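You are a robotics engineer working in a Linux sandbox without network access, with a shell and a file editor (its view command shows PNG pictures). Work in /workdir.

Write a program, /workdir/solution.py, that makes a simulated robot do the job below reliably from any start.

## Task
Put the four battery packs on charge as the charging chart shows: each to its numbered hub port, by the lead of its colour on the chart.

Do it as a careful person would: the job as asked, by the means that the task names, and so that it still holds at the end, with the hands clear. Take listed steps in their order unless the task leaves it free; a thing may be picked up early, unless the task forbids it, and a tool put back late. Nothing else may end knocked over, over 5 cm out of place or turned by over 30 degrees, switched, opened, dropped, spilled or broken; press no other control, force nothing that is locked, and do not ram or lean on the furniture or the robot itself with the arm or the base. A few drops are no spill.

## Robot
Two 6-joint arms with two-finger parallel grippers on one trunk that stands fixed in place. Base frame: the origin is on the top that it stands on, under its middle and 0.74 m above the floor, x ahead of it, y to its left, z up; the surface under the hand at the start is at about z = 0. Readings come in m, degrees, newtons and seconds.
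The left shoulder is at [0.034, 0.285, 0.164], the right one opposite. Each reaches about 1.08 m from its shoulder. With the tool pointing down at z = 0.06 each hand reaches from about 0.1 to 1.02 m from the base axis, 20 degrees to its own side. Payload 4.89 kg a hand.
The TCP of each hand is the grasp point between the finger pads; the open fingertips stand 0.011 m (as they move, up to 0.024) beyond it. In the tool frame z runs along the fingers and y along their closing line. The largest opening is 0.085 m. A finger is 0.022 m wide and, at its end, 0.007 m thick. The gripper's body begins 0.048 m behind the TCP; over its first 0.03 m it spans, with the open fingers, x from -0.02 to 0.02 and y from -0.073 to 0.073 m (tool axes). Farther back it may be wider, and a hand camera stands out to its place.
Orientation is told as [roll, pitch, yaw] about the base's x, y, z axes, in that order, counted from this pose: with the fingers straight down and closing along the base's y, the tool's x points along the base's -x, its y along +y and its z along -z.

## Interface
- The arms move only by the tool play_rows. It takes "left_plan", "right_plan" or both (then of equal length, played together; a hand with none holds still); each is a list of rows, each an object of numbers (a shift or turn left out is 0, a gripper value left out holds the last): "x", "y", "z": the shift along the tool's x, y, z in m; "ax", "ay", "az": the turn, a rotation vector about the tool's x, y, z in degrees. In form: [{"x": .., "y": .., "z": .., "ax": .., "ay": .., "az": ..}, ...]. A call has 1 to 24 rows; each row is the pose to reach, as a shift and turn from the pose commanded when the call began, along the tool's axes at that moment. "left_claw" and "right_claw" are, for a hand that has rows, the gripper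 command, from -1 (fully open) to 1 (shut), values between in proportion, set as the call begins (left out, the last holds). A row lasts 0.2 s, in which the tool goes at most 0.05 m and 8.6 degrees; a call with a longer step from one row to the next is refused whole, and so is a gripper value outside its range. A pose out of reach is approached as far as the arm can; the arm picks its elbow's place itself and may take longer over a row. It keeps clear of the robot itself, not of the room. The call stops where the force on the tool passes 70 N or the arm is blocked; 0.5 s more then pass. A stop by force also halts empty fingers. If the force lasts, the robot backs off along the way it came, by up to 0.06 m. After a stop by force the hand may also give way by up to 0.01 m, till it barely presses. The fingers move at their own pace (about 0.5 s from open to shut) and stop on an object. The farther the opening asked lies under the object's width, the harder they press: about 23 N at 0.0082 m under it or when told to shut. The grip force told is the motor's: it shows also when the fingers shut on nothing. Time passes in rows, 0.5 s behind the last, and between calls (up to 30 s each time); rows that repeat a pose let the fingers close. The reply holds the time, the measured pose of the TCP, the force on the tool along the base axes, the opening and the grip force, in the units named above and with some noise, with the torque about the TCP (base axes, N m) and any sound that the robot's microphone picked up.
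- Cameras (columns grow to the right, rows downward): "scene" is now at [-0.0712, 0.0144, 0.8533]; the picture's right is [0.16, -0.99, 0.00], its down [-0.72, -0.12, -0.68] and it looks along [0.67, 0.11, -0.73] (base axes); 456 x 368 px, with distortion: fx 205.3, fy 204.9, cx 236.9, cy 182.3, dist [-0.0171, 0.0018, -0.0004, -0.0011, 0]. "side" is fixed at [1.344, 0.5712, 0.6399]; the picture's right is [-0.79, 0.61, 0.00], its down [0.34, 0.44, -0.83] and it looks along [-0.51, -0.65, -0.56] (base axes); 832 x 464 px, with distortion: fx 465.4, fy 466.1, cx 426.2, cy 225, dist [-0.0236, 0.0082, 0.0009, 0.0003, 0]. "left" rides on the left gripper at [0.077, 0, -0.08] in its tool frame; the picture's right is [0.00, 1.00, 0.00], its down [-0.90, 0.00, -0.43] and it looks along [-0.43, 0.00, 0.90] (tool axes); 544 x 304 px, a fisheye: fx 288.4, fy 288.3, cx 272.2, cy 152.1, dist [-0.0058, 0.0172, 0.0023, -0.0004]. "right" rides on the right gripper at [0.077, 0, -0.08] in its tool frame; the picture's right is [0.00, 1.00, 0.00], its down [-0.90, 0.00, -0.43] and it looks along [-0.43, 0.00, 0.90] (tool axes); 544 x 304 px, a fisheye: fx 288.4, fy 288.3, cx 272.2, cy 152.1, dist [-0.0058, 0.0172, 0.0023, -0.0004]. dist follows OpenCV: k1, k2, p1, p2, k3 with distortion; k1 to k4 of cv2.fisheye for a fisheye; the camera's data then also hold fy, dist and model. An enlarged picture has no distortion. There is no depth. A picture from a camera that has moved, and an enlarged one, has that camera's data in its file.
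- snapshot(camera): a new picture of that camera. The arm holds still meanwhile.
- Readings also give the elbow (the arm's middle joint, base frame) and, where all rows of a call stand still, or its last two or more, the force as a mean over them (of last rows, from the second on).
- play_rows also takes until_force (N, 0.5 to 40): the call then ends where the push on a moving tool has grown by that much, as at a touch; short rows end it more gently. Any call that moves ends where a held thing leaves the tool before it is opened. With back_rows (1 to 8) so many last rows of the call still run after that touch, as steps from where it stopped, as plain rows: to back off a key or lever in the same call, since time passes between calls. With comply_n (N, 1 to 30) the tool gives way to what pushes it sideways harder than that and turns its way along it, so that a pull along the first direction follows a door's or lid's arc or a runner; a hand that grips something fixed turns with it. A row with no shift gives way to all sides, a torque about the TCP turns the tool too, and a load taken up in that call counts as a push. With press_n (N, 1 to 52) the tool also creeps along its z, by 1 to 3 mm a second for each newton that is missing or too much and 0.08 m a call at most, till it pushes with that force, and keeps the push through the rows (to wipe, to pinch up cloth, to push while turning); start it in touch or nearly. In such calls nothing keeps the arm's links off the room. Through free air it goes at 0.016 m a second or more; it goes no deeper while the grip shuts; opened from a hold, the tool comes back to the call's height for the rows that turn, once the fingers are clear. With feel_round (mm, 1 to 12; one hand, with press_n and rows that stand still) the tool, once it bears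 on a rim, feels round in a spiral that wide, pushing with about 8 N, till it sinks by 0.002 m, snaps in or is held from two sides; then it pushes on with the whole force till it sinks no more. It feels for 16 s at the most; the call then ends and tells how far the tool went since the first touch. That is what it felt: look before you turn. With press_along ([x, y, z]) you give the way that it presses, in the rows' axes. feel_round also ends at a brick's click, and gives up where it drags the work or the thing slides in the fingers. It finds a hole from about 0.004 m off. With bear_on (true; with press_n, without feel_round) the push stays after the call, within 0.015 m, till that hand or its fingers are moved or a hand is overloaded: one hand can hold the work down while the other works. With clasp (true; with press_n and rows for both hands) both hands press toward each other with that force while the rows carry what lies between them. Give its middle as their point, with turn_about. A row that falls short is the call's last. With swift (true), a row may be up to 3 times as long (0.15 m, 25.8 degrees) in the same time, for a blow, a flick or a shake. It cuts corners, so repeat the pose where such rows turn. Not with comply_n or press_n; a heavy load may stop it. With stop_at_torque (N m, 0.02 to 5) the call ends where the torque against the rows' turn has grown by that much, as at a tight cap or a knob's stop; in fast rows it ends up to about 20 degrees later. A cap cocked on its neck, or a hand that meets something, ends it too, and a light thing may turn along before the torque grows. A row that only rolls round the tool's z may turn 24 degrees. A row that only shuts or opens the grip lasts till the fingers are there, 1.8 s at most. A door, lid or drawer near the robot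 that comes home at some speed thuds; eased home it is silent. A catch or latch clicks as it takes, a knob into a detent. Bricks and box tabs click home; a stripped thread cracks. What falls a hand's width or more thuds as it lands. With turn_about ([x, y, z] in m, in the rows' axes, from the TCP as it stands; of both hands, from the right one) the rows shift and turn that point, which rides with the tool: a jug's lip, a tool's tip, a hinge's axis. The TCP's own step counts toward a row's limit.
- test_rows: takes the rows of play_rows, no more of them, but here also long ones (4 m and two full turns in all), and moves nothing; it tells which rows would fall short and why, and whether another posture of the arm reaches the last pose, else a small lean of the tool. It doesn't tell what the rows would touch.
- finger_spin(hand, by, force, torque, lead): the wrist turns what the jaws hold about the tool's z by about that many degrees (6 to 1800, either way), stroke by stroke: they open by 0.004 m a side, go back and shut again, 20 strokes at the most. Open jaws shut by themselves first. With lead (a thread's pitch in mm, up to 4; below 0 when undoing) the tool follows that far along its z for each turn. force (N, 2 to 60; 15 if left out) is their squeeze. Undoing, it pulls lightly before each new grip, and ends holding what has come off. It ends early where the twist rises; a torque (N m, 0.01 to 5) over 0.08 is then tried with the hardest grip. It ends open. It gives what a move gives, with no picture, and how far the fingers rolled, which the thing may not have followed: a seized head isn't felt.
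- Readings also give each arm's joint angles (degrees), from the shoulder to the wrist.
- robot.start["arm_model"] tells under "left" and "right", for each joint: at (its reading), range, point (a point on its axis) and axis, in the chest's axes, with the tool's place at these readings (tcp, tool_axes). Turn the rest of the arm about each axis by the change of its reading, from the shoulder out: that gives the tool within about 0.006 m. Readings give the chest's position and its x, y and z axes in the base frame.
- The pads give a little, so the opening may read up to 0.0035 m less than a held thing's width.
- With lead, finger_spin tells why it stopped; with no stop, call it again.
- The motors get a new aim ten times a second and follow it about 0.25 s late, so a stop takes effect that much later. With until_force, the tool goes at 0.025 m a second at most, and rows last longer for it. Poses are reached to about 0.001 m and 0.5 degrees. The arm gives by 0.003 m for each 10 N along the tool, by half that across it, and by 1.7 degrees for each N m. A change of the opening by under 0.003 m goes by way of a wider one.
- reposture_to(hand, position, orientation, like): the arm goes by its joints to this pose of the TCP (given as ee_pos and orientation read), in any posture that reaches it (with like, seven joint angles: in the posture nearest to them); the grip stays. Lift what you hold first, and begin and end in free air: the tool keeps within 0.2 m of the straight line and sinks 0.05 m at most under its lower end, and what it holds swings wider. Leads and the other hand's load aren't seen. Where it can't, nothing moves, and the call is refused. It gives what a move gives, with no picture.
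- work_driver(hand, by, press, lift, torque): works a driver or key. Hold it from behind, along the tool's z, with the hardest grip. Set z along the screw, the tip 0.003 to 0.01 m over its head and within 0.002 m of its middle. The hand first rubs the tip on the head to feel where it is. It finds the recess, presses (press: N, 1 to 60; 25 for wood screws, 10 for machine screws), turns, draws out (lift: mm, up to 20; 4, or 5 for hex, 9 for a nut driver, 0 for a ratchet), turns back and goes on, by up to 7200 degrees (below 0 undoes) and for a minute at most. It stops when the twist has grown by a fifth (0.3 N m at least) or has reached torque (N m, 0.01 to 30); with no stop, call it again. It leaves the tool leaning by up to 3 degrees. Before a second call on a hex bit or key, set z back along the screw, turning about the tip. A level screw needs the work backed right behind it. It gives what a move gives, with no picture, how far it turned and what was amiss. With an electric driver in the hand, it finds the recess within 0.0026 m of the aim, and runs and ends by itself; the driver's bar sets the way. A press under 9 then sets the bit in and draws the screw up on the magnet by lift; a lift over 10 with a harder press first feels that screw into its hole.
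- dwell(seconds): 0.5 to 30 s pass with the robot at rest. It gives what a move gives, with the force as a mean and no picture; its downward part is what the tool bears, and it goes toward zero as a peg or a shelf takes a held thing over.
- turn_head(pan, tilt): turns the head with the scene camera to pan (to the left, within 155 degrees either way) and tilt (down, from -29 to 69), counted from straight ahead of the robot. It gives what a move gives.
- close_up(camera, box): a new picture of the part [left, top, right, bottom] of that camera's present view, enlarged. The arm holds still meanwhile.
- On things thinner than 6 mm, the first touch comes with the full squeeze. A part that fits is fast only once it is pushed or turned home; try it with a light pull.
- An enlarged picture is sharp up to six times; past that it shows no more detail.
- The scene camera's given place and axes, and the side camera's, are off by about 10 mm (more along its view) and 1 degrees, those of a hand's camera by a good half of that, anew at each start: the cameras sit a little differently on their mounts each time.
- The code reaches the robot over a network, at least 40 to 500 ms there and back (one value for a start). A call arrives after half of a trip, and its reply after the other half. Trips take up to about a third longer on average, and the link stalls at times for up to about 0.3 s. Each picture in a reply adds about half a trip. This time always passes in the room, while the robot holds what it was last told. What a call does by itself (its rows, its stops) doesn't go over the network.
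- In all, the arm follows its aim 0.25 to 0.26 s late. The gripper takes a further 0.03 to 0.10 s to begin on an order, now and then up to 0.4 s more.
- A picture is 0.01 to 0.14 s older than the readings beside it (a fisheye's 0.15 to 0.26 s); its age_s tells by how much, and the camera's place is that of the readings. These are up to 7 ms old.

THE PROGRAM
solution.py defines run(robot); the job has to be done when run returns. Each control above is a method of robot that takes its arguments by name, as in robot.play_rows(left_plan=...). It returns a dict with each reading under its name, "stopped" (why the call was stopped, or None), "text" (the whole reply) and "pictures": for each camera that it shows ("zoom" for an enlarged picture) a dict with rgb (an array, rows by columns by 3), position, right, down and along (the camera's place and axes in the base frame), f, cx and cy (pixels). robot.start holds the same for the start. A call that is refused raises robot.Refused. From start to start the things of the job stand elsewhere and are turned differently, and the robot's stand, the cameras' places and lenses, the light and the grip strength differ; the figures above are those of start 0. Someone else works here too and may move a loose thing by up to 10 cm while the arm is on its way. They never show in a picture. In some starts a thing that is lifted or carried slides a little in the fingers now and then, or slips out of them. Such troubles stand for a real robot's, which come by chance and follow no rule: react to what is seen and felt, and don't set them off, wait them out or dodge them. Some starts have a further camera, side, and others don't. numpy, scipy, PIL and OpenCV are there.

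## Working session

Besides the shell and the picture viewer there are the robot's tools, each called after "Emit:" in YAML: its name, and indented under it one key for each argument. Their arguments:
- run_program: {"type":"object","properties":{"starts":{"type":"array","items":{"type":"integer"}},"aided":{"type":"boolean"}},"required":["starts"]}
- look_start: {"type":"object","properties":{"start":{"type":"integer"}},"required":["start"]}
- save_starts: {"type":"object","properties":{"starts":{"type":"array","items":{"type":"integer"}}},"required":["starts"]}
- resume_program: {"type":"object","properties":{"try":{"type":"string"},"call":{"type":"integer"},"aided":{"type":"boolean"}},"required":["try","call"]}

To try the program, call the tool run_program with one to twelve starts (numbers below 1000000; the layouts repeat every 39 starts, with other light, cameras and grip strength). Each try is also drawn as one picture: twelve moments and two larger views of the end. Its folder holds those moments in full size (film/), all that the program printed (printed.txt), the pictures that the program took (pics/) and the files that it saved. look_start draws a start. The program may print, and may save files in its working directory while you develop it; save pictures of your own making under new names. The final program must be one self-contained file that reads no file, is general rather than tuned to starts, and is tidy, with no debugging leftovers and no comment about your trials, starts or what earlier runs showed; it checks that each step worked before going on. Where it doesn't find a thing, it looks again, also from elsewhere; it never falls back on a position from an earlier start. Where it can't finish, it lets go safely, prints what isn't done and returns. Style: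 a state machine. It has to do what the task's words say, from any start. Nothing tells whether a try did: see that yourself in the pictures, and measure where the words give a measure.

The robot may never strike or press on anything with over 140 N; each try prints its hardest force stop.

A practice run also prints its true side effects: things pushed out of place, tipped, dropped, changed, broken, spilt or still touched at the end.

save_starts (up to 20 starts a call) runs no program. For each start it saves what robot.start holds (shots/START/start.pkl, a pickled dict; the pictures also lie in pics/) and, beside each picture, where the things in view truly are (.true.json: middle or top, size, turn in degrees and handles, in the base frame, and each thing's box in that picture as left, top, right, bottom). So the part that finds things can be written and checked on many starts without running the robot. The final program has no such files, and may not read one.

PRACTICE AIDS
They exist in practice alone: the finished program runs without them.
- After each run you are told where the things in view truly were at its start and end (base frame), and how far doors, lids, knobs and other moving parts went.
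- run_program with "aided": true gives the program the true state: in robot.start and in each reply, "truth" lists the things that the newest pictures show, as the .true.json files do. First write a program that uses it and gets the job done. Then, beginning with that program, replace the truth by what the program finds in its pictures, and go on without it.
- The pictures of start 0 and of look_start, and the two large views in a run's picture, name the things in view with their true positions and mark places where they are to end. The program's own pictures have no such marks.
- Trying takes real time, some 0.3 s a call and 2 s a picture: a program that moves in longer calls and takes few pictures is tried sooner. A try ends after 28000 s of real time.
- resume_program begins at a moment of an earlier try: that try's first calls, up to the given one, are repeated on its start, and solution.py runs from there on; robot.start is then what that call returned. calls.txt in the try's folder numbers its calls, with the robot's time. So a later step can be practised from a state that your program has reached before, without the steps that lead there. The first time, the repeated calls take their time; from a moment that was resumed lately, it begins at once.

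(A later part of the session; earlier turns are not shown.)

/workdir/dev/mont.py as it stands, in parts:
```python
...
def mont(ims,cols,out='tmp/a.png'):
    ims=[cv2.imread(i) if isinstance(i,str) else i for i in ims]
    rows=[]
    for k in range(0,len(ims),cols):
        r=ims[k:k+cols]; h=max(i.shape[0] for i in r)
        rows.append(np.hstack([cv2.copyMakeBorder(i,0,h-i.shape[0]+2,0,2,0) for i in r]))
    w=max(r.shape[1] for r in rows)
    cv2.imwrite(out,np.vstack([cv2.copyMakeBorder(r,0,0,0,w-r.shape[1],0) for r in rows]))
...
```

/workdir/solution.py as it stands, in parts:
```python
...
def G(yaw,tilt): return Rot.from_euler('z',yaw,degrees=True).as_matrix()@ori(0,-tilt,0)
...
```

```bash
mkdir -p /workdir/src && cd /workdir && cat > src/a_base.py <<'E'
"""Puts the battery packs on charge as the charging chart shows.

Lengths are in metres and angles in degrees, in the robot's base frame. The table is z = 0.
"""
from dataclasses import dataclass

import cv2
import numpy as np
from scipy.optimize import least_squares, minimize
from scipy.spatial.transform import Rotation

X, Y, Z = np.eye(3)
FINGERS_DOWN = np.diag([-1.0, 1.0, -1.0])


class Trouble(Exception):
    """A step did not work out."""


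# ---------------------------------------------------------------- geometry

def turn(axes, angles):
    return Rotation.from_euler(axes, angles, degrees=True).as_matrix()


def heading(yaw):
    return turn("z", yaw) @ X


def tool_axes(yaw=0.0, tilt=0.0):
    """Fingers down and closing across the heading, their tips leaning along it by tilt."""
    return turn("z", yaw) @ turn("y", -tilt) @ FINGERS_DOWN


def wrap(angle):
    return (angle + 180.0) % 360.0 - 180.0


def at_height(point, z):
    return np.array([point[0], point[1], z])


def segment_distance(points, a, b):
    share = np.clip((points - a) @ (b - a) / max((b - a) @ (b - a), 1e-12), 0.0, 1.0)
    return np.linalg.norm(points - a - share[..., None] * (b - a), axis=-1)


# ---------------------------------------------------------------- cameras

CAMERA_PLACE = np.array([0.077, 0.0, -0.08])
CAMERA_AXES = turn("y", -25.5) @ np.array([Y, -X, Z]).T


@dataclass
class View:
    """A picture of a hand camera, with the tool's pose and the correction of the camera's mount."""
    picture: dict
    tcp: np.ndarray
    axes: np.ndarray
    mount: np.ndarray

    def camera(self):
        axes = self.axes @ CAMERA_AXES
        place = self.tcp + self.axes @ CAMERA_PLACE + axes @ self.mount[:3]
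        return place, axes @ Rotation.from_rotvec(self.mount[3:]).as_matrix()

    def project(self, points):
        place, axes = self.camera()
        x, y, z = np.moveaxis((points - place) @ axes, -1, 0)
        lens = self.picture
        if lens.get("model") == "fisheye":
            radius = np.maximum(np.hypot(x, y), 1e-9)
            angle = np.arctan2(radius, z)
            scale = angle * np.polyval([*lens["dist"][::-1], 1.0], angle ** 2) / radius
        else:
            scale = 1.0 / np.maximum(z, 1e-6)
        return np.stack([x * scale * lens["f"] + lens["cx"],
                         y * scale * lens.get("fy", lens["f"]) + lens["cy"]], axis=-1)

    def sample(self, points):
        """The colours seen at a grid of points; black outside the picture."""
        pixels = self.project(points).astype(np.float32)
        return cv2.remap(self.picture["rgb"].astype(np.float32), pixels, None, cv2.INTER_LINEAR)

    def slide_to_height(self, point, z):
        """The point at height z that lies on the same line of sight."""
        place = self.camera()[0]
        return place + (point - place) * (z - place[2]) / (point[2] - place[2])


def grid(centre, rows, columns, step, down=X, right=Y):
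    """The points of a flat patch, rows by columns in size, as the pixels of a picture."""
    a, b = ((np.arange(n) - (n - 1) / 2) * step for n in (round(rows / step), round(columns / step)))
    return centre + a[:, None, None] * down + b[None, :, None] * right


# ---------------------------------------------------------------- arms

ROW_SHIFT, ROW_TURN, MOST_ROWS = 0.04, 8.0, 24
JOINTS = [0, 1, 3, 4, 5, 6]
UPPER_ARM_RADIUS, ELBOW_RADIUS, FOREARM_RADIUS = 0.052, 0.058, 0.042


class Link:
    """The robot, with its newest readings."""

    def __init__(self, robot):
        self.robot = robot
        self.readings = robot.start

    def call(self, control, **arguments):
        try:
            reply = getattr(self.robot, control)(**arguments)
        except self.robot.Refused as refusal:
            raise Trouble(f"{control} was refused: {refusal}") from refusal
        if "left_ee_pos" in reply:
            self.readings = reply
        return reply


class Arm:
    def __init__(self, link, name):
        self.link, self.name = link, name
        self.side = 1 if name == "left" else -1
        self.mount = np.zeros(6)
        start = link.robot.start
        model, chest = start["arm_model"][name], np.array(start["chest position"])
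        self.rest = np.radians(model["at"])[JOINTS]
        self.limits = np.radians(model["range"])[JOINTS]
        self.pivots = np.array(model["point"])[JOINTS] + chest
        self.hinges = np.array(model["axis"])[JOINTS]
        self.hinges /= np.linalg.norm(self.hinges, axis=1, keepdims=True)
        self.rest_tcp, self.rest_axes = model["tcp"] + chest, np.array(model["tool_axes"]).T

    def reading(self, what):
        return np.array(self.link.readings[f"{self.name}_{what}"])

    @property
    def tcp(self):
        return self.reading("ee_pos")

    @property
    def axes(self):
        return turn("xyz", self.reading("orientation")) @ FINGERS_DOWN

    @property
    def gap(self):
        return float(self.reading("finger_gap"))

    def forward(self, angles):
        """The tool's place and axes, and each joint's pivot and hinge, at these joint angles."""
        rotation, shift, pivots, hinges = np.eye(3), np.zeros(3), [], []
        steps = Rotation.from_rotvec(self.hinges * (angles - self.rest)[:, None]).as_matrix()
        for pivot, hinge, step in zip(self.pivots, self.hinges, steps):
            pivots.append(rotation @ pivot + shift)
            hinges.append(rotation @ hinge)
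            shift = shift + rotation @ (pivot - step @ pivot)
            rotation = rotation @ step
        return rotation @ self.rest_tcp + shift, rotation @ self.rest_axes, np.array(pivots), np.array(hinges)

    def clearance(self, tcp, axes, obstacles):
        """The room between the arm's links and the obstacle points; far below zero if out of reach."""
        angles = self.rest.copy()
        for _ in range(60):
            place, rotation, pivots, hinges = self.forward(angles)
            error = np.r_[tcp - place, 0.3 * Rotation.from_matrix(axes @ rotation.T).as_rotvec()]
            if np.linalg.norm(error) < 3e-4:
                break
            jacobian = np.vstack([np.cross(hinges, place - pivots).T, 0.3 * hinges.T])
            step = jacobian.T @ np.linalg.solve(jacobian @ jacobian.T + 1e-4 * np.eye(6), error)
            angles = np.clip(angles + step * min(1.0, 0.3 / np.abs(step).max()), *self.limits.T)
        else:
            return -1.0
        shoulder, elbow, wrist = pivots[1:4]
        upper_end = elbow + hinges[1] * ((shoulder - elbow) @ hinges[1])
        links = [(shoulder, upper_end, UPPER_ARM_RADIUS), (upper_end, elbow, ELBOW_RADIUS),
                 (elbow, wrist, FOREARM_RADIUS)]
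        return min(segment_distance(obstacles, a, b).min() - radius for a, b, radius in links)

    def play(self, rows, **options):
        plan = [dict(zip(("x", "y", "z", "ax", "ay", "az"), map(float, row))) for row in rows]
        return self.link.call("play_rows", **{f"{self.name}_plan": plan}, **options)

    def move(self, tcp, axes=None, pace=ROW_SHIFT):
        """Goes straight to a pose, by pace a row."""
        axes = self.axes if axes is None else axes
        while True:
            shift = self.axes.T @ (tcp - self.tcp)
            spin = Rotation.from_matrix(self.axes.T @ axes).as_rotvec(degrees=True)
            count = int(np.ceil(max(np.linalg.norm(shift) / pace, np.linalg.norm(spin) / ROW_TURN, 1)))
            reply = self.play([np.r_[shift, spin] * (i + 1) / count for i in range(min(count, MOST_ROWS))])
            if reply["stopped"]:
                raise Trouble(reply["stopped"])
            if count <= MOST_ROWS:
                return

    def settle(self, tcp, axes, within=0.0006):
        """Goes to a pose and corrects it while it is measurably off."""
        for _ in range(4):
            self.move(tcp, axes, pace=0.02)
            if np.linalg.norm(self.tcp - tcp) < within:
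                return

    def push(self, shift, force, pace=0.002):
        """Goes by shift until the push has grown by force; gives the reply."""
        count = int(np.clip(np.ceil(np.linalg.norm(shift) / pace), 1, MOST_ROWS))
        return self.play([self.axes.T @ shift * (i + 1) / count for i in range(count)], until_force=force)

    def grip(self, gap):
        claw = float(np.clip(1.0 - gap / 0.0425, -1.0, 1.0))
        self.play([np.zeros(3)], **{f"{self.name}_claw": claw})

    def look(self, at=None, span=0.1):
        """A picture of the hand's camera; with at, an enlarged one of span around that point."""
        self.link.call("dwell", seconds=0.5)
        wide = View(self.link.robot.start["pictures"][self.name], self.tcp, self.axes, self.mount)
        if at is None:
            picture = self.link.call("snapshot", camera=self.name)["pictures"][self.name]
        else:
            size = np.array(wide.picture["rgb"].shape[1::-1])
            side = min(round(span * wide.picture["f"] / np.linalg.norm(at - wide.camera()[0])), size.min())
            corner = np.clip(np.round(wide.project(at) - side / 2), 0, size - side)
            box = [int(value) for value in (*corner, *(corner + side))]
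            picture = self.link.call("close_up", camera=self.name, box=box)["pictures"]["zoom"]
        return View(picture, wide.tcp, wide.axes, self.mount)
E
cat > dev/collect.py <<'E'

import pickle
def run(robot):
    link=Link(robot); A={h:Arm(link,h) for h in('left','right')}
    known={}
    def note(r):
        for t in r.get('truth',[]): known[t['name'] if 'pack' not in t['name'] else ('pack',round(t['centre'][1],2))]=t
    note(robot.start); saved={}
    def look(a,tag,**k):
        v=a.look(**k); r=link.call('dwell',seconds=0.5); note(r)
        saved[a.name+'_'+tag]=dict(picture=v.picture,tcp=v.tcp,axes=v.axes)
    def go(a,p,R):
        a.move(np.array(p,float),R)
        if 'leant' in link.readings['text']: print('LEANT',p)
    for a in A.values(): go(a,[0.62,0.4*a.side,0.38],tool_axes())
    a=A['right']; go(a,[0.45,-0.12,0.47],tool_axes()); go(a,[0.25,-0.06,0.47],tool_axes(0,-20)); look(a,'leaflet'); go(a,[0.45,-0.12,0.47],tool_axes())
    for a in (A['right'],A['left']):
        s=a.side
        go(a,[0.68,0.15*s,0.30],tool_axes(0,-10)); look(a,'wide')
        packs=[k[1] for k in known if k[0]=='pack']
        hy=min((-0.1,-0.05,0,0.05),key=lambda y:sum(min(abs(p-y-o) for o in(-.31,-.2,.2,.31)) for p in packs))
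        ch=known['charging chart']['centre']
        obst=np.vstack([np.array(c)+np.linspace(-.21,.21,43)[:,None]*Y for c in((0.235,hy,0.262),(ch[0]-0.056,ch[1],0.262))])
        def view(tag,p,yaw,tilt,**k):
            c=a.clearance(np.array(p),tool_axes(yaw,tilt),obst) if abs(yaw)<100 else 1
            print(a.name,tag,round(c,3))
            if c>0.01: go(a,p,tool_axes(yaw,tilt)); look(a,tag,**k)
        view('chart',[0.62,hy+0.03*s,0.36],0,-42)
        view('over1',[0.80,hy+0.22*s,0.30],0,0)
        look(a,'over1a',at=np.array([0.87,hy+0.1*s,0]),span=1); look(a,'over1b',at=np.array([0.87,hy+0.36*s,0]),span=1)
        view('over2',[0.80,hy+0.1*s,0.2],0,0)
        view('over3',[0.80,hy+0.33*s,0.2],0,0)
        view('cal0',[0.70,hy+0.22*s,0.15],0,0)
        view('cal1',[0.69,hy+0.10*s,0.16],0,-20)
        view('cal2',[0.66,hy+0.04*s,0.16],0,10)
        view('cal3',[0.71,hy+0.02*s,0.17],-80*s,0)
        view('cal4',[0.71,hy+0.08*s,0.17],-160*s,0)
        go(a,[0.71,hy+0.1*s,0.17],tool_axes(-80*s))
        go(a,[0.71,hy+0.1*s,0.17],tool_axes())
        view('cal5',[0.71,hy+0.16*s,0.17],80*s,0)
        go(a,[0.75,hy+0.16*s,0.17],tool_axes())
        for col in (('red','green') if s<0 else ('blue','yellow')):
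            for z in('large','small'):
                t=known.get(f'{z} {col} plug')
                if t:
                    c=np.array(t['centre']); yaw=t['yaw']-90
                    view(f'hover_{z}_{col}',c-0.02*heading(yaw)+0.11*Z,yaw,5,at=c,span=0.11)
        go(a,[0.72,0.3*s,0.25],tool_axes()); go(a,[0.62,0.4*s,0.38],tool_axes())
    pickle.dump(dict(views=saved,known=known,hy=hy),open('data.pkl','wb'))
E
cat src/a_base.py dev/collect.py > solution.py; python3 -c "
import sys; sys.path.insert(0,'.')
from solution import *
print(CAMERA_AXES, tool_axes(20,10))
sys.path.insert(0,'dev'); from lib0 import G; print(G(20,10))"
```

```text
[[ 0.         -0.90258528 -0.4305111 ]
 [ 1.          0.          0.        ]
 [ 0.         -0.4305111   0.90258528]] [[-0.92541658 -0.34202014  0.16317591]
 [-0.33682409  0.93969262  0.05939117]
 [-0.17364818  0.         -0.98480775]]
[[-0.9254 -0.342   0.1632]
 [-0.3368  0.9397  0.0594]
 [-0.1736  0.     -0.9848]]
```

Emit:
run_program:
  starts: [4,8,12,14,16,21,32,37]
  aided: true

```text
start 4: the program ran to its end; ended at 173 s after 134 calls; force stops 0; side effects: none; picture: runs/009_start4/film.png
truly, at the start (base frame, m): green lead middle [0.941, -0.096, 0.002]; large green plug middle [0.813, -0.096, 0.005], turned 127.0 degrees; small green plug middle [0.855, -0.214, 0.004], turned 117.0 degrees; red lead middle [0.96, -0.363, 0.002]; large red plug middle [0.865, -0.263, 0.005], turned 70.0 degrees; small red plug middle [0.823, -0.379, 0.004], turned 70.0 degrees; yellow lead middle [0.899, 0.345, 0.002]; large yellow plug middle [0.798, 0.251, 0.005], turned 106.0 degrees; small yellow plug middle [0.763, 0.37, 0.004], turned 106.0 degrees; blue lead middle [0.975, 0.041, 0.003];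 large blue plug middle [0.905, -0.095, 0.005], turned 132.0 degrees; small blue plug middle [0.839, 0.045, 0.004], turned 117.0 degrees; battery pack middle [0.66, 0.26, 0.028], turned 90.0 degrees; battery pack middle [0.66, 0.15, 0.028], turned 90.0 degrees; charging chart middle [0.47, -0.086, 0.133], turned 91.0 degrees; battery pack middle [0.66, -0.25, 0.028], turned 90.0 degrees
truly, at the end (base frame, m): green lead middle [0.941, -0.096, 0.002]; large green plug middle [0.813, -0.096, 0.005], turned 127.0 degrees; small green plug middle [0.855, -0.214, 0.004], turned 117.0 degrees; red lead middle [0.96, -0.363, 0.002]; large red plug middle [0.865, -0.263, 0.005], turned 70.0 degrees; small red plug middle [0.823, -0.379, 0.004], turned 70.0 degrees; yellow lead middle [0.899, 0.345, 0.002]; large yellow plug middle [0.798, 0.251, 0.005], turned 106.0 degrees; small yellow plug middle [0.763, 0.37, 0.004], turned 106.0 degrees; blue lead middle [0.975, 0.041, 0.003]; large blue plug middle [0.905, -0.095, 0.005], turned 132.0 degrees; small blue plug middle [0.839, 0.045, 0.004], turned 117.0 degrees; battery pack middle [0.66, -0.36, 0.028], turned 90.0 degrees; battery pack middle [0.66, 0.26, 0.028], turned 90.0 degrees; battery pack middle [0.66, -0.25, 0.028], turned 90.0 degrees; battery pack middle [0.66, 0.15, 0.028], turned 90.0 degrees
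right chart -1.0
right over1 0.035
right over2 0.031
right over3 0.03
right cal0 0.068
right cal1 0.042
right cal2 0.108
right cal3 0.073
right cal4 1
right cal5 0.072
right hover_large_red 0.01
right hover_small_red 0.025
right hover_large_green 0.03
right hover_small_green 0.013
left chart -1.0
left over1 0.08
left over2 0.05
left over3 0.095
left cal0 0.115
left cal1 0.062
left cal2 0.127
left cal3 0.078
left cal4 1
left cal5 0.108
left hover_large_blue -1.0
left hover_small_blue 0.034
left hover_large_yellow 0.095
left hover_small_yellow 0.108

start 8: the program ran to its end; ended at 156 s after 118 calls; force stops 0; side effects: none; picture: runs/009_start8/film.png
truly, at the start (base frame, m): green lead middle [0.995, -0.171, 0.003]; large green plug middle [0.872, -0.108, 0.005], turned 89.0 degrees; small green plug middle [0.871, -0.232, 0.004], turned 89.0 degrees; red lead middle [1.038, -0.368, 0.0]; large red plug middle [0.921, -0.296, 0.005], turned 85.0 degrees; small red plug middle [0.911, -0.42, 0.004], turned 85.0 degrees; yellow lead middle [0.903, 0.249, 0.002]; large yellow plug middle [0.782, 0.181, 0.005], turned 93.0 degrees; small yellow plug middle [0.777, 0.305, 0.004], turned 93.0 degrees; blue lead middle [1.003, -0.116, 0.002]; large blue plug middle [0.876, -0.172, 0.005], turned 87.0 degrees; small blue plug middle [0.884, -0.048, 0.004], turned 87.0 degrees; charging chart middle [0.476, -0.087, 0.133], turned 90.0 degrees; battery pack middle [0.66, 0.21, 0.028], turned 90.0 degrees; battery pack middle [0.66, 0.1, 0.028], turned 90.0 degrees; battery pack middle [0.66, -0.3, 0.028], turned 90.0 degrees
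truly, at the end (base frame, m): green lead middle [0.995, -0.171, 0.003]; large green plug middle [0.872, -0.108, 0.005], turned 89.0 degrees; small green plug middle [0.871, -0.232, 0.004], turned 89.0 degrees; red lead middle [1.038, -0.368, 0.0]; large red plug middle [0.921, -0.296, 0.005], turned 85.0 degrees; small red plug middle [0.911, -0.42, 0.004], turned 85.0 degrees; yellow lead middle [0.903, 0.249, 0.002]; large yellow plug middle [0.782, 0.181, 0.005], turned 93.0 degrees; small yellow plug middle [0.777, 0.305, 0.004], turned 93.0 degrees; blue lead middle [1.003, -0.116, 0.002]; large blue plug middle [0.876, -0.172, 0.005], turned 87.0 degrees; small blue plug middle [0.884, -0.048, 0.004], turned 87.0 degrees; battery pack middle [0.66, -0.41, 0.028], turned 90.0 degrees; battery pack middle [0.66, -0.3, 0.028], turned 90.0 degrees; battery pack middle [0.66, 0.21, 0.028], turned 90.0 degrees
LEANT [0.62, -0.4, 0.38]
right chart -1.0
right over1 0.03
right over2 0.033
right over3 0.015
right cal0 0.06
right cal1 0.042
right cal2 0.106
right cal3 0.074
right cal4 1
right cal5 0.067
right hover_large_red -0.022
right hover_small_red -0.024
right hover_large_green -0.001
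right hover_small_green 0.006
left chart -1.0
left over1 0.107
left over2 0.065
left over3 0.132
left cal0 0.145
left cal1 0.079
left cal2 0.138
left cal3 0.084
left cal4 1
left cal5 0.133
left hover_large_blue -1.0
left hover_small_blue -1.0
left hover_large_yellow 0.133
left hover_small_yellow 0.146

start 12: the program ran to its end; ended at 160 s after 134 calls; force stops 0; side effects: none; picture: runs/009_start12/film.png
truly, at the start (base frame, m): green lead middle [0.99, -0.166, 0.002]; large green plug middle [0.858, -0.126, 0.005], turned 99.0 degrees; small green plug middle [0.878, -0.249, 0.004], turned 100.0 degrees; red lead middle [0.908, -0.364, 0.002]; large red plug middle [0.784, -0.303, 0.005], turned 91.0 degrees; small red plug middle [0.786, -0.427, 0.004], turned 91.0 degrees; yellow lead middle [0.899, 0.231, 0.002]; large yellow plug middle [0.788, 0.149, 0.005], turned 100.0 degrees; small yellow plug middle [0.767, 0.271, 0.004], turned 100.0 degrees; blue lead middle [0.908, -0.098, 0.003]; large blue plug middle [0.777, -0.127, 0.005], turned 78.0 degrees; small blue plug middle [0.801, -0.006, 0.004], turned 75.0 degrees; charging chart middle [0.468, -0.167, 0.133], turned 90.0 degrees; battery pack middle [0.66, 0.21, 0.028], turned 90.0 degrees; battery pack middle [0.66, 0.1, 0.028], turned 90.0 degrees; battery pack middle [0.66, -0.3, 0.028], turned 90.0 degrees
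truly, at the end (base frame, m): green lead middle [0.99, -0.166, 0.002]; large green plug middle [0.858, -0.126, 0.005], turned 99.0 degrees; small green plug middle [0.878, -0.249, 0.004], turned 100.0 degrees; red lead middle [0.908, -0.364, 0.002]; large red plug middle [0.784, -0.303, 0.005], turned 91.0 degrees; small red plug middle [0.786, -0.427, 0.004], turned 91.0 degrees; yellow lead middle [0.899, 0.231, 0.002]; large yellow plug middle [0.788, 0.149, 0.005], turned 100.0 degrees; small yellow plug middle [0.767, 0.271, 0.004], turned 100.0 degrees; blue lead middle [0.908, -0.098, 0.003]; large blue plug middle [0.777, -0.127, 0.005], turned 78.0 degrees; small blue plug middle [0.801, -0.006, 0.004], turned 75.0 degrees; battery pack middle [0.66, -0.41, 0.028], turned 90.0 degrees; battery pack middle [0.66, -0.3, 0.028], turned 90.0 degrees; charging chart middle [0.468, -0.167, 0.133], turned 90.0 degrees; battery pack middle [0.66, 0.21, 0.028], turned 90.0 degrees
LEANT [0.62, -0.4, 0.38]
right chart -1.0
right over1 0.03
right over2 0.033
right over3 0.015
right cal0 0.06
right cal1 0.042
right cal2 0.106
right cal3 0.074
right cal4 1
right cal5 0.067
right hover_large_red 0.04
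right hover_small_red 0.023
right hover_large_green 0.01
right hover_small_green 0.002
left chart -1.0
left over1 0.108
left over2 0.065
left over3 0.132
left cal0 0.145
left cal1 0.079
left cal2 0.141
left cal3 0.084
left cal4 1
left cal5 0.133
left hover_large_blue 0.034
left hover_small_blue 0.084
left hover_large_yellow 0.126
left hover_small_yellow 0.145

start 14: the program ran to its end; ended at 166 s after 134 calls; force stops 0; side effects: none; picture: runs/009_start14/film.png
truly, at the start (base frame, m): green lead middle [0.977, -0.077, 0.003]; large green plug middle [0.841, -0.049, 0.005], turned 104.0 degrees; small green plug middle [0.873, -0.168, 0.005], turned 109.0 degrees; red lead middle [0.922, -0.415, 0.002]; large red plug middle [0.797, -0.355, 0.005], turned 91.0 degrees; small red plug middle [0.8, -0.479, 0.004], turned 91.0 degrees; yellow lead middle [0.942, 0.328, 0.002]; large yellow plug middle [0.827, 0.252, 0.005], turned 97.0 degrees; small yellow plug middle [0.813, 0.375, 0.004], turned 97.0 degrees; blue lead middle [0.954, -0.101, 0.004]; large blue plug middle [0.818, -0.124, 0.005], turned 73.0 degrees; small blue plug middle [0.854, -0.004, 0.005], turned 72.0 degrees; battery pack middle [0.66, 0.26, 0.028], turned 90.0 degrees; battery pack middle [0.66, -0.25, 0.028], turned 90.0 degrees; battery pack middle [0.66, 0.15, 0.028], turned 90.0 degrees; charging chart middle [0.468, -0.033, 0.133], turned 90.0 degrees
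truly, at the end (base frame, m): green lead middle [0.977, -0.077, 0.003]; large green plug middle [0.841, -0.049, 0.005], turned 104.0 degrees; small green plug middle [0.873, -0.168, 0.005], turned 109.0 degrees; red lead middle [0.922, -0.415, 0.002]; large red plug middle [0.797, -0.355, 0.005], turned 91.0 degrees; small red plug middle [0.8, -0.479, 0.004], turned 91.0 degrees; yellow lead middle [0.942, 0.328, 0.002]; large yellow plug middle [0.827, 0.252, 0.005], turned 97.0 degrees; small yellow plug middle [0.813, 0.375, 0.004], turned 97.0 degrees; blue lead middle [0.954, -0.101, 0.004]; large blue plug middle [0.818, -0.124, 0.005], turned 73.0 degrees; small blue plug middle [0.854, -0.004, 0.005], turned 72.0 degrees; battery pack middle [0.66, -0.36, 0.028], turned 90.0 degrees; battery pack middle [0.66, 0.26, 0.028], turned 90.0 degrees; battery pack middle [0.66, -0.25, 0.028], turned 90.0 degrees; battery pack middle [0.66, 0.15, 0.028], turned 90.0 degrees
right chart -1.0
right over1 0.035
right over2 0.032
right over3 0.03
right cal0 0.068
right cal1 0.042
right cal2 0.109
right cal3 0.073
right cal4 1
right cal5 0.072
right hover_large_red 0.035
right hover_small_red 0.029
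right hover_large_green 0.012
right hover_small_green 0.003
left chart -1.0
left over1 0.08
left over2 0.05
left over3 0.095
left cal0 0.115
left cal1 0.062
left cal2 0.127
left cal3 0.078
left cal4 1
left cal5 0.108
left hover_large_blue -0.035
left hover_small_blue 0.018
left hover_large_yellow 0.088
left hover_small_yellow 0.101

start 16: the program ran to its end; ended at 169 s after 142 calls; force stops 0; side effects: none; picture: runs/009_start16/film.png
truly, at the start (base frame, m): green lead middle [0.962, -0.076, 0.002]; large green plug middle [0.836, -0.021, 0.005], turned 93.0 degrees; small green plug middle [0.842, -0.145, 0.004], turned 93.0 degrees; red lead middle [0.905, -0.385, 0.002]; large red plug middle [0.814, -0.281, 0.005], turned 68.0 degrees; small red plug middle [0.767, -0.395, 0.004], turned 68.0 degrees; yellow lead middle [0.886, 0.415, 0.002]; large yellow plug middle [0.809, 0.3, 0.005], turned 119.0 degrees; small yellow plug middle [0.748, 0.409, 0.004], turned 119.0 degrees; blue lead middle [0.947, 0.108, 0.002]; large blue plug middle [0.822, 0.048, 0.005], turned 89.0 degrees; small blue plug middle [0.825, 0.172, 0.004], turned 89.0 degrees; battery pack middle [0.66, 0.31, 0.028], turned 90.0 degrees; battery pack middle [0.66, 0.2, 0.028], turned 90.0 degrees; battery pack middle [0.66, -0.31, 0.028], turned 90.0 degrees; battery pack middle [0.66, -0.2, 0.028], turned 90.0 degrees
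truly, at the end (base frame, m): green lead middle [0.962, -0.076, 0.002]; large green plug middle [0.836, -0.021, 0.005], turned 93.0 degrees; small green plug middle [0.842, -0.145, 0.004], turned 93.0 degrees; red lead middle [0.905, -0.385, 0.002]; large red plug middle [0.814, -0.281, 0.005], turned 68.0 degrees; small red plug middle [0.767, -0.395, 0.004], turned 68.0 degrees; yellow lead middle [0.886, 0.415, 0.002]; large yellow plug middle [0.809, 0.3, 0.005], turned 119.0 degrees; small yellow plug middle [0.748, 0.409, 0.004], turned 119.0 degrees; blue lead middle [0.947, 0.108, 0.002]; large blue plug middle [0.822, 0.048, 0.005], turned 89.0 degrees; small blue plug middle [0.825, 0.172, 0.004], turned 89.0 degrees; battery pack middle [0.66, -0.31, 0.028], turned 90.0 degrees; battery pack middle [0.66, 0.31, 0.028], turned 90.0 degrees; battery pack middle [0.66, -0.2, 0.028], turned 90.0 degrees; battery pack middle [0.66, 0.2, 0.028], turned 90.0 degrees
right chart -1.0
right over1 0.053
right over2 0.035
right over3 0.059
right cal0 0.087
right cal1 0.047
right cal2 0.115
right cal3 0.072
right cal4 1
right cal5 0.086
right hover_large_red 0.055
right hover_small_red 0.069
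right hover_large_green 0.011
right hover_small_green 0.033
left chart -1.0
left over1 0.053
left over2 0.036
left over3 0.059
left cal0 0.087
left cal1 0.047
left cal2 0.115
left cal3 0.072
left cal4 1
left cal5 0.086
left hover_large_blue 0.027
left hover_small_blue 0.045
left hover_large_yellow 0.057
left hover_small_yellow 0.072

start 21: the program ran to its end; ended at 170 s after 142 calls; force stops 0; side effects: none; picture: runs/009_start21/film.png
truly, at the start (base frame, m): green lead middle [0.919, -0.053, 0.002]; large green plug middle [0.781, -0.043, 0.005], turned 113.0 degrees; small green plug middle [0.828, -0.157, 0.004], turned 113.0 degrees; red lead middle [0.945, -0.304, 0.002]; large red plug middle [0.813, -0.262, 0.005], turned 99.0 degrees; small red plug middle [0.833, -0.384, 0.004], turned 99.0 degrees; yellow lead middle [0.916, 0.357, 0.002]; large yellow plug middle [0.778, 0.363, 0.005], turned 61.0 degrees; small yellow plug middle [0.839, 0.471, 0.004], turned 61.0 degrees; blue lead middle [0.903, 0.16, 0.002]; large blue plug middle [0.778, 0.1, 0.005], turned 89.0 degrees; small blue plug middle [0.781, 0.224, 0.004], turned 89.0 degrees; battery pack middle [0.66, -0.15, 0.028], turned 90.0 degrees; battery pack middle [0.66, 0.36, 0.028], turned 90.0 degrees; battery pack middle [0.66, 0.25, 0.028], turned 90.0 degrees; battery pack middle [0.66, -0.26, 0.028], turned 90.0 degrees
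truly, at the end (base frame, m): green lead middle [0.919, -0.053, 0.002]; large green plug middle [0.781, -0.043, 0.005], turned 113.0 degrees; small green plug middle [0.828, -0.157, 0.004], turned 113.0 degrees; red lead middle [0.945, -0.304, 0.002]; large red plug middle [0.813, -0.262, 0.005], turned 99.0 degrees; small red plug middle [0.833, -0.384, 0.004], turned 99.0 degrees; yellow lead middle [0.916, 0.357, 0.002]; large yellow plug middle [0.778, 0.363, 0.005], turned 61.0 degrees; small yellow plug middle [0.839, 0.471, 0.004], turned 61.0 degrees; blue lead middle [0.903, 0.16, 0.002]; large blue plug middle [0.778, 0.1, 0.005], turned 89.0 degrees; small blue plug middle [0.781, 0.224, 0.004], turned 89.0 degrees; battery pack middle [0.66, 0.36, 0.028], turned 90.0 degrees; battery pack middle [0.66, -0.26, 0.028], turned 90.0 degrees; battery pack middle [0.66, 0.25, 0.028], turned 90.0 degrees; charging chart middle [0.468, 0.125, 0.133], turned 89.0 degrees
right chart -1.0
right over1 0.08
right over2 0.05
right over3 0.095
right cal0 0.114
right cal1 0.062
right cal2 0.127
right cal3 0.078
right cal4 1
right cal5 0.108
right hover_large_red 0.093
right hover_small_red 0.1
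right hover_large_green 0.074
right hover_small_green 0.076
left chart -1.0
left over1 0.035
left over2 0.031
left over3 0.03
left cal0 0.068
left cal1 0.042
left cal2 0.108
left cal3 0.073
left cal4 1
left cal5 0.072
left hover_large_blue 0.051
left hover_small_blue 0.048
left hover_large_yellow 0.038
left hover_small_yellow 0.02

start 32: the program ran to its end; ended at 156 s after 134 calls; force stops 0; side effects: none; picture: runs/009_start32/film.png
truly, at the start (base frame, m): green lead middle [0.942, -0.102, 0.004]; large green plug middle [0.816, -0.136, 0.005], turned 134.0 degrees; small green plug middle [0.888, -0.238, 0.004], turned 132.0 degrees; red lead middle [0.958, -0.366, 0.002]; large red plug middle [0.821, -0.383, 0.005], turned 124.0 degrees; small red plug middle [0.89, -0.486, 0.004], turned 124.0 degrees; yellow lead middle [1.034, 0.222, 0.0]; large yellow plug middle [0.933, 0.128, 0.005], turned 106.0 degrees; small yellow plug middle [0.899, 0.247, 0.004], turned 106.0 degrees; blue lead middle [0.951, -0.026, 0.002]; large blue plug middle [0.813, -0.026, 0.005], turned 63.0 degrees; small blue plug middle [0.869, 0.085, 0.004], turned 63.0 degrees; charging chart middle [0.461, -0.1, 0.133], turned 90.0 degrees; battery pack middle [0.66, -0.3, 0.028], turned 90.0 degrees; battery pack middle [0.66, 0.21, 0.028], turned 90.0 degrees; battery pack middle [0.66, 0.1, 0.028], turned 90.0 degrees
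truly, at the end (base frame, m): green lead middle [0.942, -0.102, 0.004]; large green plug middle [0.816, -0.136, 0.005], turned 134.0 degrees; small green plug middle [0.888, -0.238, 0.004], turned 132.0 degrees; red lead middle [0.958, -0.366, 0.002]; large red plug middle [0.821, -0.383, 0.005], turned 124.0 degrees; small red plug middle [0.89, -0.486, 0.004], turned 124.0 degrees; yellow lead middle [1.034, 0.222, 0.0]; large yellow plug middle [0.933, 0.128, 0.005], turned 106.0 degrees; small yellow plug middle [0.899, 0.247, 0.004], turned 106.0 degrees; blue lead middle [0.951, -0.026, 0.002]; large blue plug middle [0.813, -0.026, 0.005], turned 63.0 degrees; small blue plug middle [0.869, 0.085, 0.004], turned 63.0 degrees; battery pack middle [0.66, -0.41, 0.028], turned 90.0 degrees; battery pack middle [0.66, -0.3, 0.028], turned 90.0 degrees; battery pack middle [0.66, 0.21, 0.028], turned 90.0 degrees; charging chart middle [0.461, -0.1, 0.133], turned 90.0 degrees
right chart -1.0
right over1 0.03
right over2 0.033
right over3 0.015
right cal0 0.061
right cal1 0.042
right cal2 0.106
right cal3 0.074
right cal4 1
right cal5 0.067
right hover_large_red 0.012
right hover_small_red -0.025
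right hover_large_green 0.028
right hover_small_green -0.009
left chart -1.0
left over1 0.107
left over2 0.065
left over3 0.132
left cal0 0.145
left cal1 0.079
left cal2 0.142
left cal3 0.084
left cal4 1
left cal5 0.133
left hover_large_blue 0.072
left hover_small_blue 0.089
left hover_large_yellow 0.071
left hover_small_yellow 0.115

start 37: the program ran to its end; ended at 183 s after 138 calls; force stops 0; side effects: none; picture: runs/009_start37/film.png
truly, at the start (base frame, m): green lead middle [0.929, -0.048, 0.002]; large green plug middle [0.801, -0.003, 0.005], turned 96.0 degrees; small green plug middle [0.812, -0.119, 0.004], turned 96.0 degrees; red lead middle [0.983, -0.231, 0.002]; large red plug middle [0.866, -0.157, 0.005], turned 84.0 degrees; small red plug middle [0.854, -0.28, 0.004], turned 84.0 degrees; yellow lead middle [0.937, 0.369, 0.002]; large yellow plug middle [0.815, 0.305, 0.005], turned 91.0 degrees; small yellow plug middle [0.813, 0.429, 0.004], turned 91.0 degrees; blue lead middle [0.962, 0.093, 0.002]; large blue plug middle [0.832, 0.125, 0.005], turned 55.0 degrees; small blue plug middle [0.874, 0.168, 0.004], turned 74.0 degrees; charging chart middle [0.469, 0.088, 0.133], turned 90.0 degrees; battery pack middle [0.66, -0.15, 0.028], turned 90.0 degrees; battery pack middle [0.66, -0.26, 0.028], turned 90.0 degrees; battery pack middle [0.66, 0.25, 0.028], turned 90.0 degrees
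truly, at the end (base frame, m): green lead middle [0.929, -0.048, 0.002]; large green plug middle [0.801, -0.003, 0.005], turned 96.0 degrees; small green plug middle [0.812, -0.119, 0.004], turned 96.0 degrees; red lead middle [0.983, -0.231, 0.002]; large red plug middle [0.866, -0.157, 0.005], turned 84.0 degrees; small red plug middle [0.854, -0.28, 0.004], turned 84.0 degrees; yellow lead middle [0.937, 0.369, 0.002]; large yellow plug middle [0.815, 0.305, 0.005], turned 91.0 degrees; small yellow plug middle [0.813, 0.429, 0.004], turned 91.0 degrees; blue lead middle [0.962, 0.093, 0.002]; large blue plug middle [0.832, 0.125, 0.005], turned 55.0 degrees; small blue plug middle [0.874, 0.168, 0.004], turned 74.0 degrees; battery pack middle [0.66, 0.36, 0.028], turned 90.0 degrees; battery pack middle [0.66, -0.26, 0.028], turned 90.0 degrees; battery pack middle [0.66, 0.25, 0.028], turned 90.0 degrees; battery pack middle [0.66, -0.15, 0.028], turned 90.0 degrees
right chart -1.0
right over1 0.08
right over2 0.049
right over3 0.095
right cal0 0.114
right cal1 0.062
right cal2 0.127
right cal3 0.078
right cal4 1
right cal5 0.108
right hover_large_red 0.06
right hover_small_red 0.085
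right hover_large_green 0.051
right hover_small_green 0.075
left chart -1.0
left over1 0.035
left over2 0.031
left over3 0.03
left cal0 0.068
left cal1 0.042
left cal2 0.108
left cal3 0.073
left cal4 1
left cal5 0.072
left hover_large_blue 0.021
left hover_small_blue 0.002
left hover_large_yellow 0.031
left hover_small_yellow 0.027
```

```bash
cd /workdir
cat > dev/data.py <<'E'
import pickle,sys,numpy as np,cv2
sys.path.insert(0,'dev'); from mont import mont
np.set_printoptions(precision=4,suppress=True,linewidth=200)
STARTS=[4,8,12,14,16,21,32,37]
def load(s,run='009'): return pickle.load(open(f'runs/{run}_start{s}/data.pkl','rb'))
def bgr(a): return np.ascontiguousarray(np.clip(a,0,255).astype('u1')[...,::-1])
E
python3 -c "
import sys; sys.path.insert(0,'dev')
from data import *
ims=[]
for s in STARTS:
    d=load(s)['views']
    ims+=[bgr(d[k]['picture']['rgb']) for k in('right_leaflet','right_wide','right_over1','left_over2')]
mont(ims[:20],4)
d=pickle.load(open('runs/005_start0/x_left0.pkl','rb'))['last']; print(d['left_ee_pos'],d['left_orientation'],d['left_joint angles'])
"; grep -n -i "leant" runs/009_start8/*.txt | head
```

```text
[0.6181, 0.0654, 0.36] [-0.3, 33.4, -0.2] [17.2, 54.5, 0.0, 4.1, 26.4, 80.5, 14.3]
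runs/009_start8/printed.txt:1:LEANT [0.62, -0.4, 0.38]
```

View /workdir/tmp/a.png

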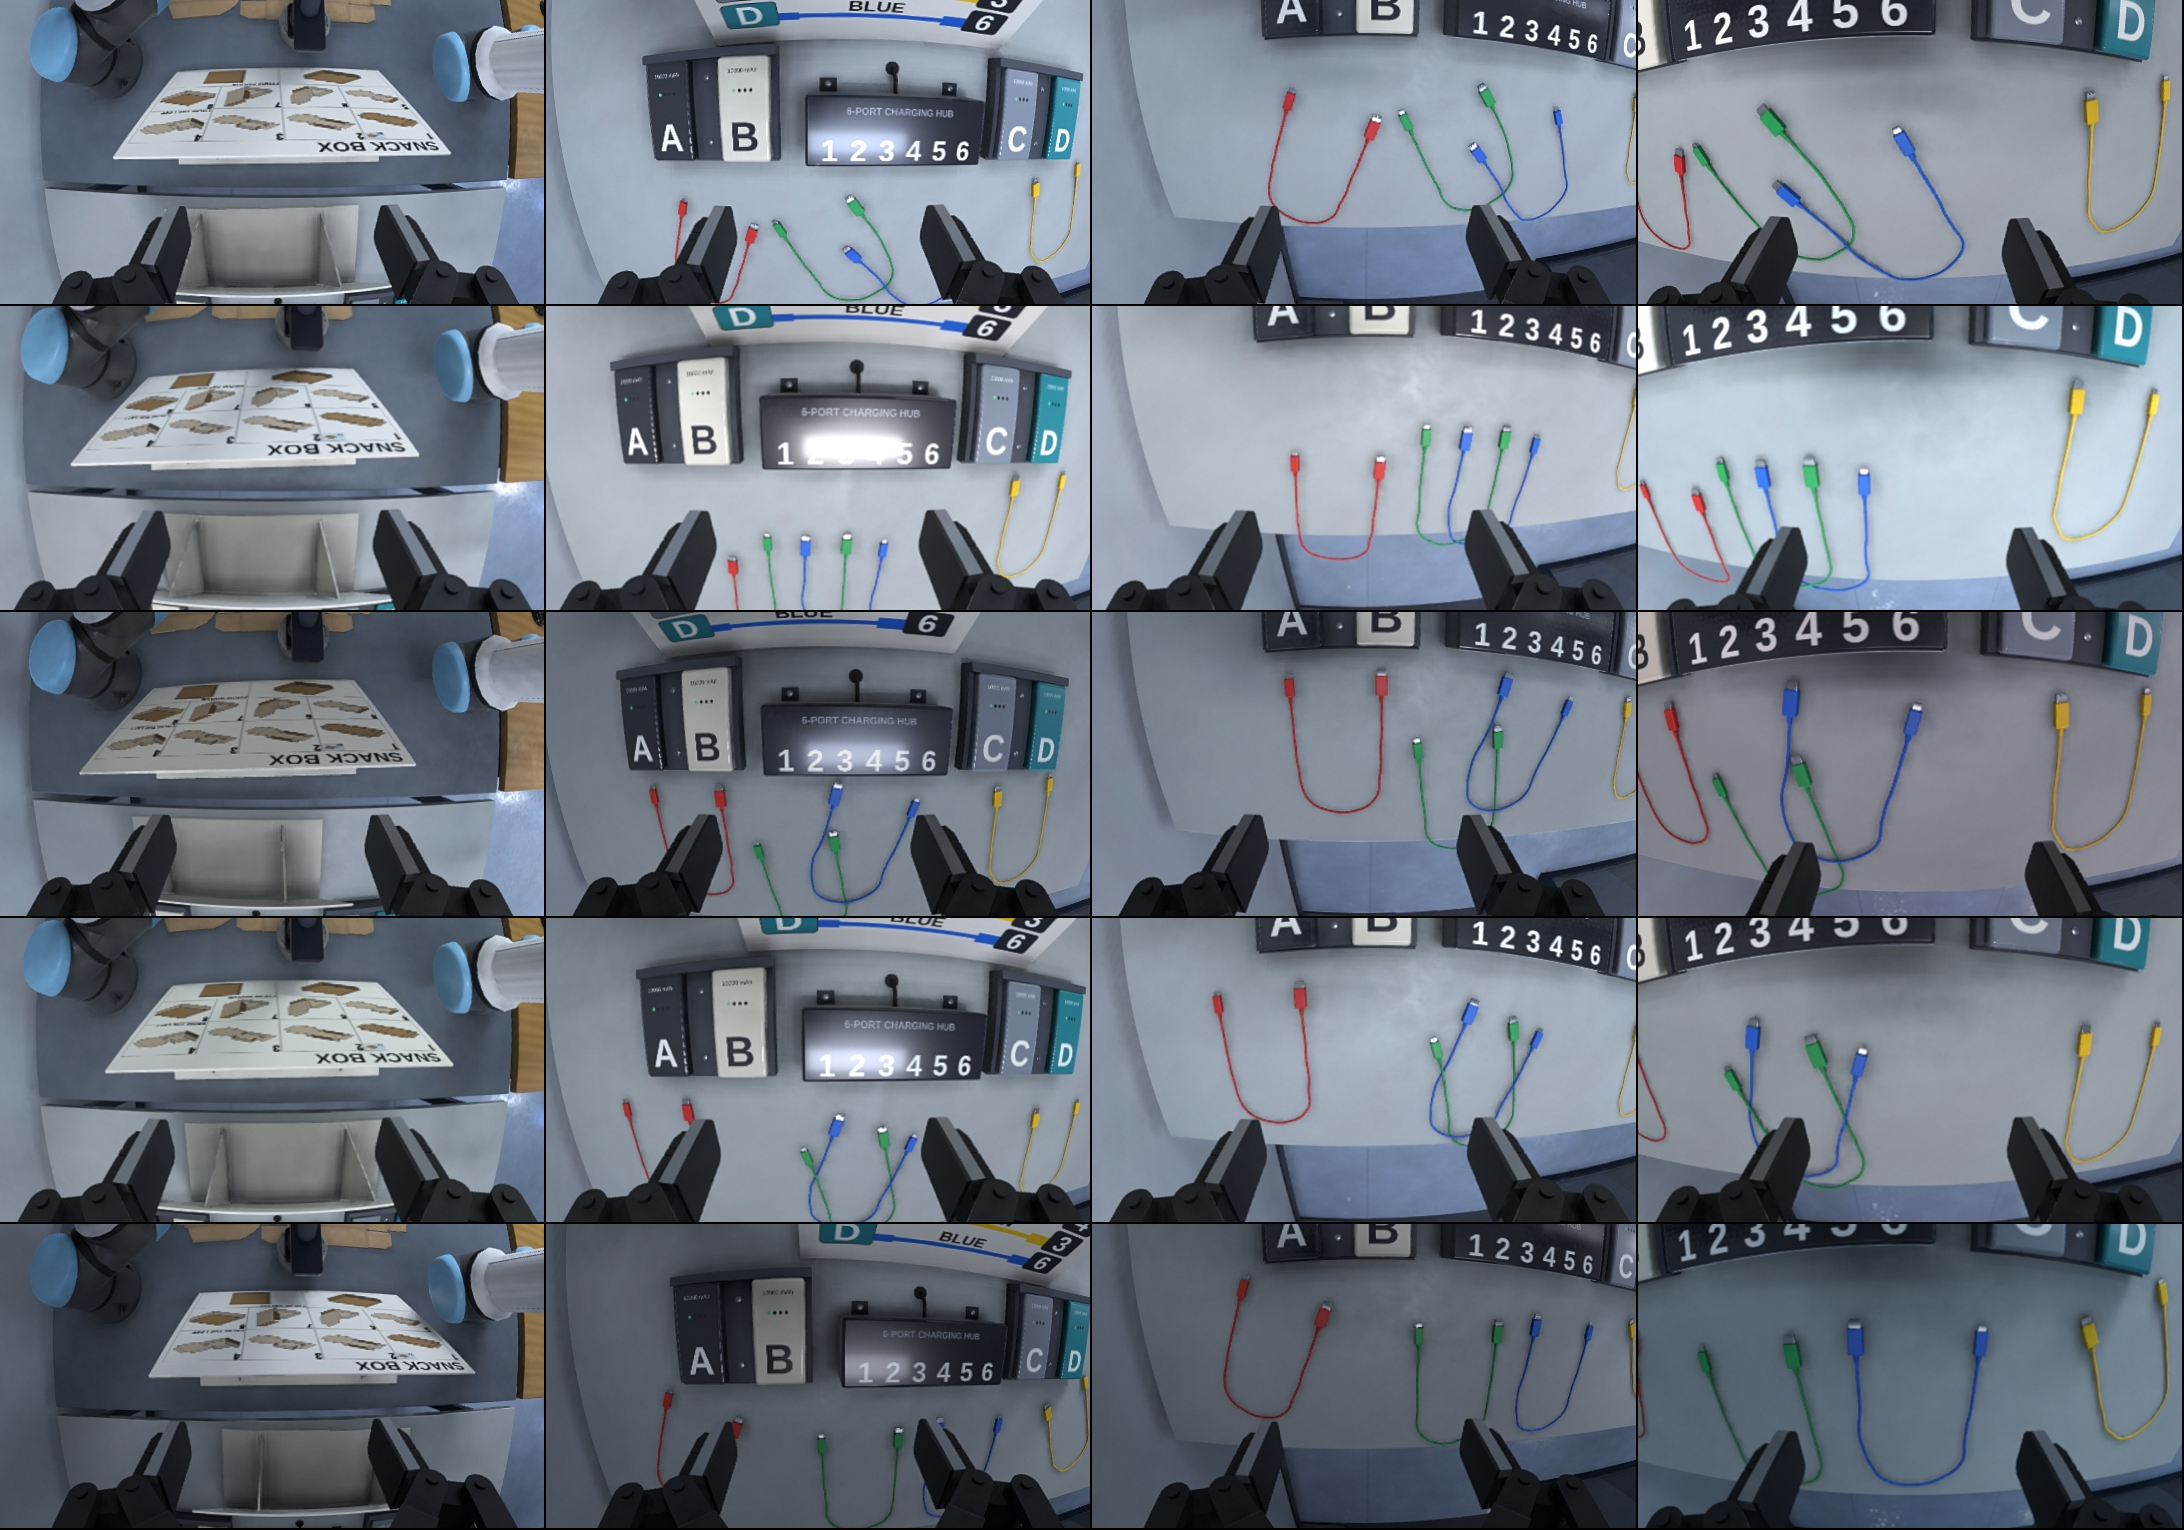

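```bash
cd /workdir && python3 -c "
import sys; sys.path.insert(0,'dev')
from data import *
ims=[]
for s,h in ((8,'right'),(8,'left'),(16,'right'),(16,'left')):
    d=load(s)['views']
    ims+=[bgr(d[h+'_cal%d'%k]['picture']['rgb']) for k in range(6)]
mont([cv2.resize(i,None,fx=0.8,fy=0.8,interpolation=cv2.INTER_AREA) for i in ims],4)
ims=[]
for s in STARTS:
    d=load(s)['views']
    ims+=[cv2.resize(bgr(v['picture']['rgb']),(200,200),interpolation=cv2.INTER_AREA) for k,v in d.items() if 'hover' in k]
mont(ims,9,'tmp/b.png')
"
```

```text
(no output)
```

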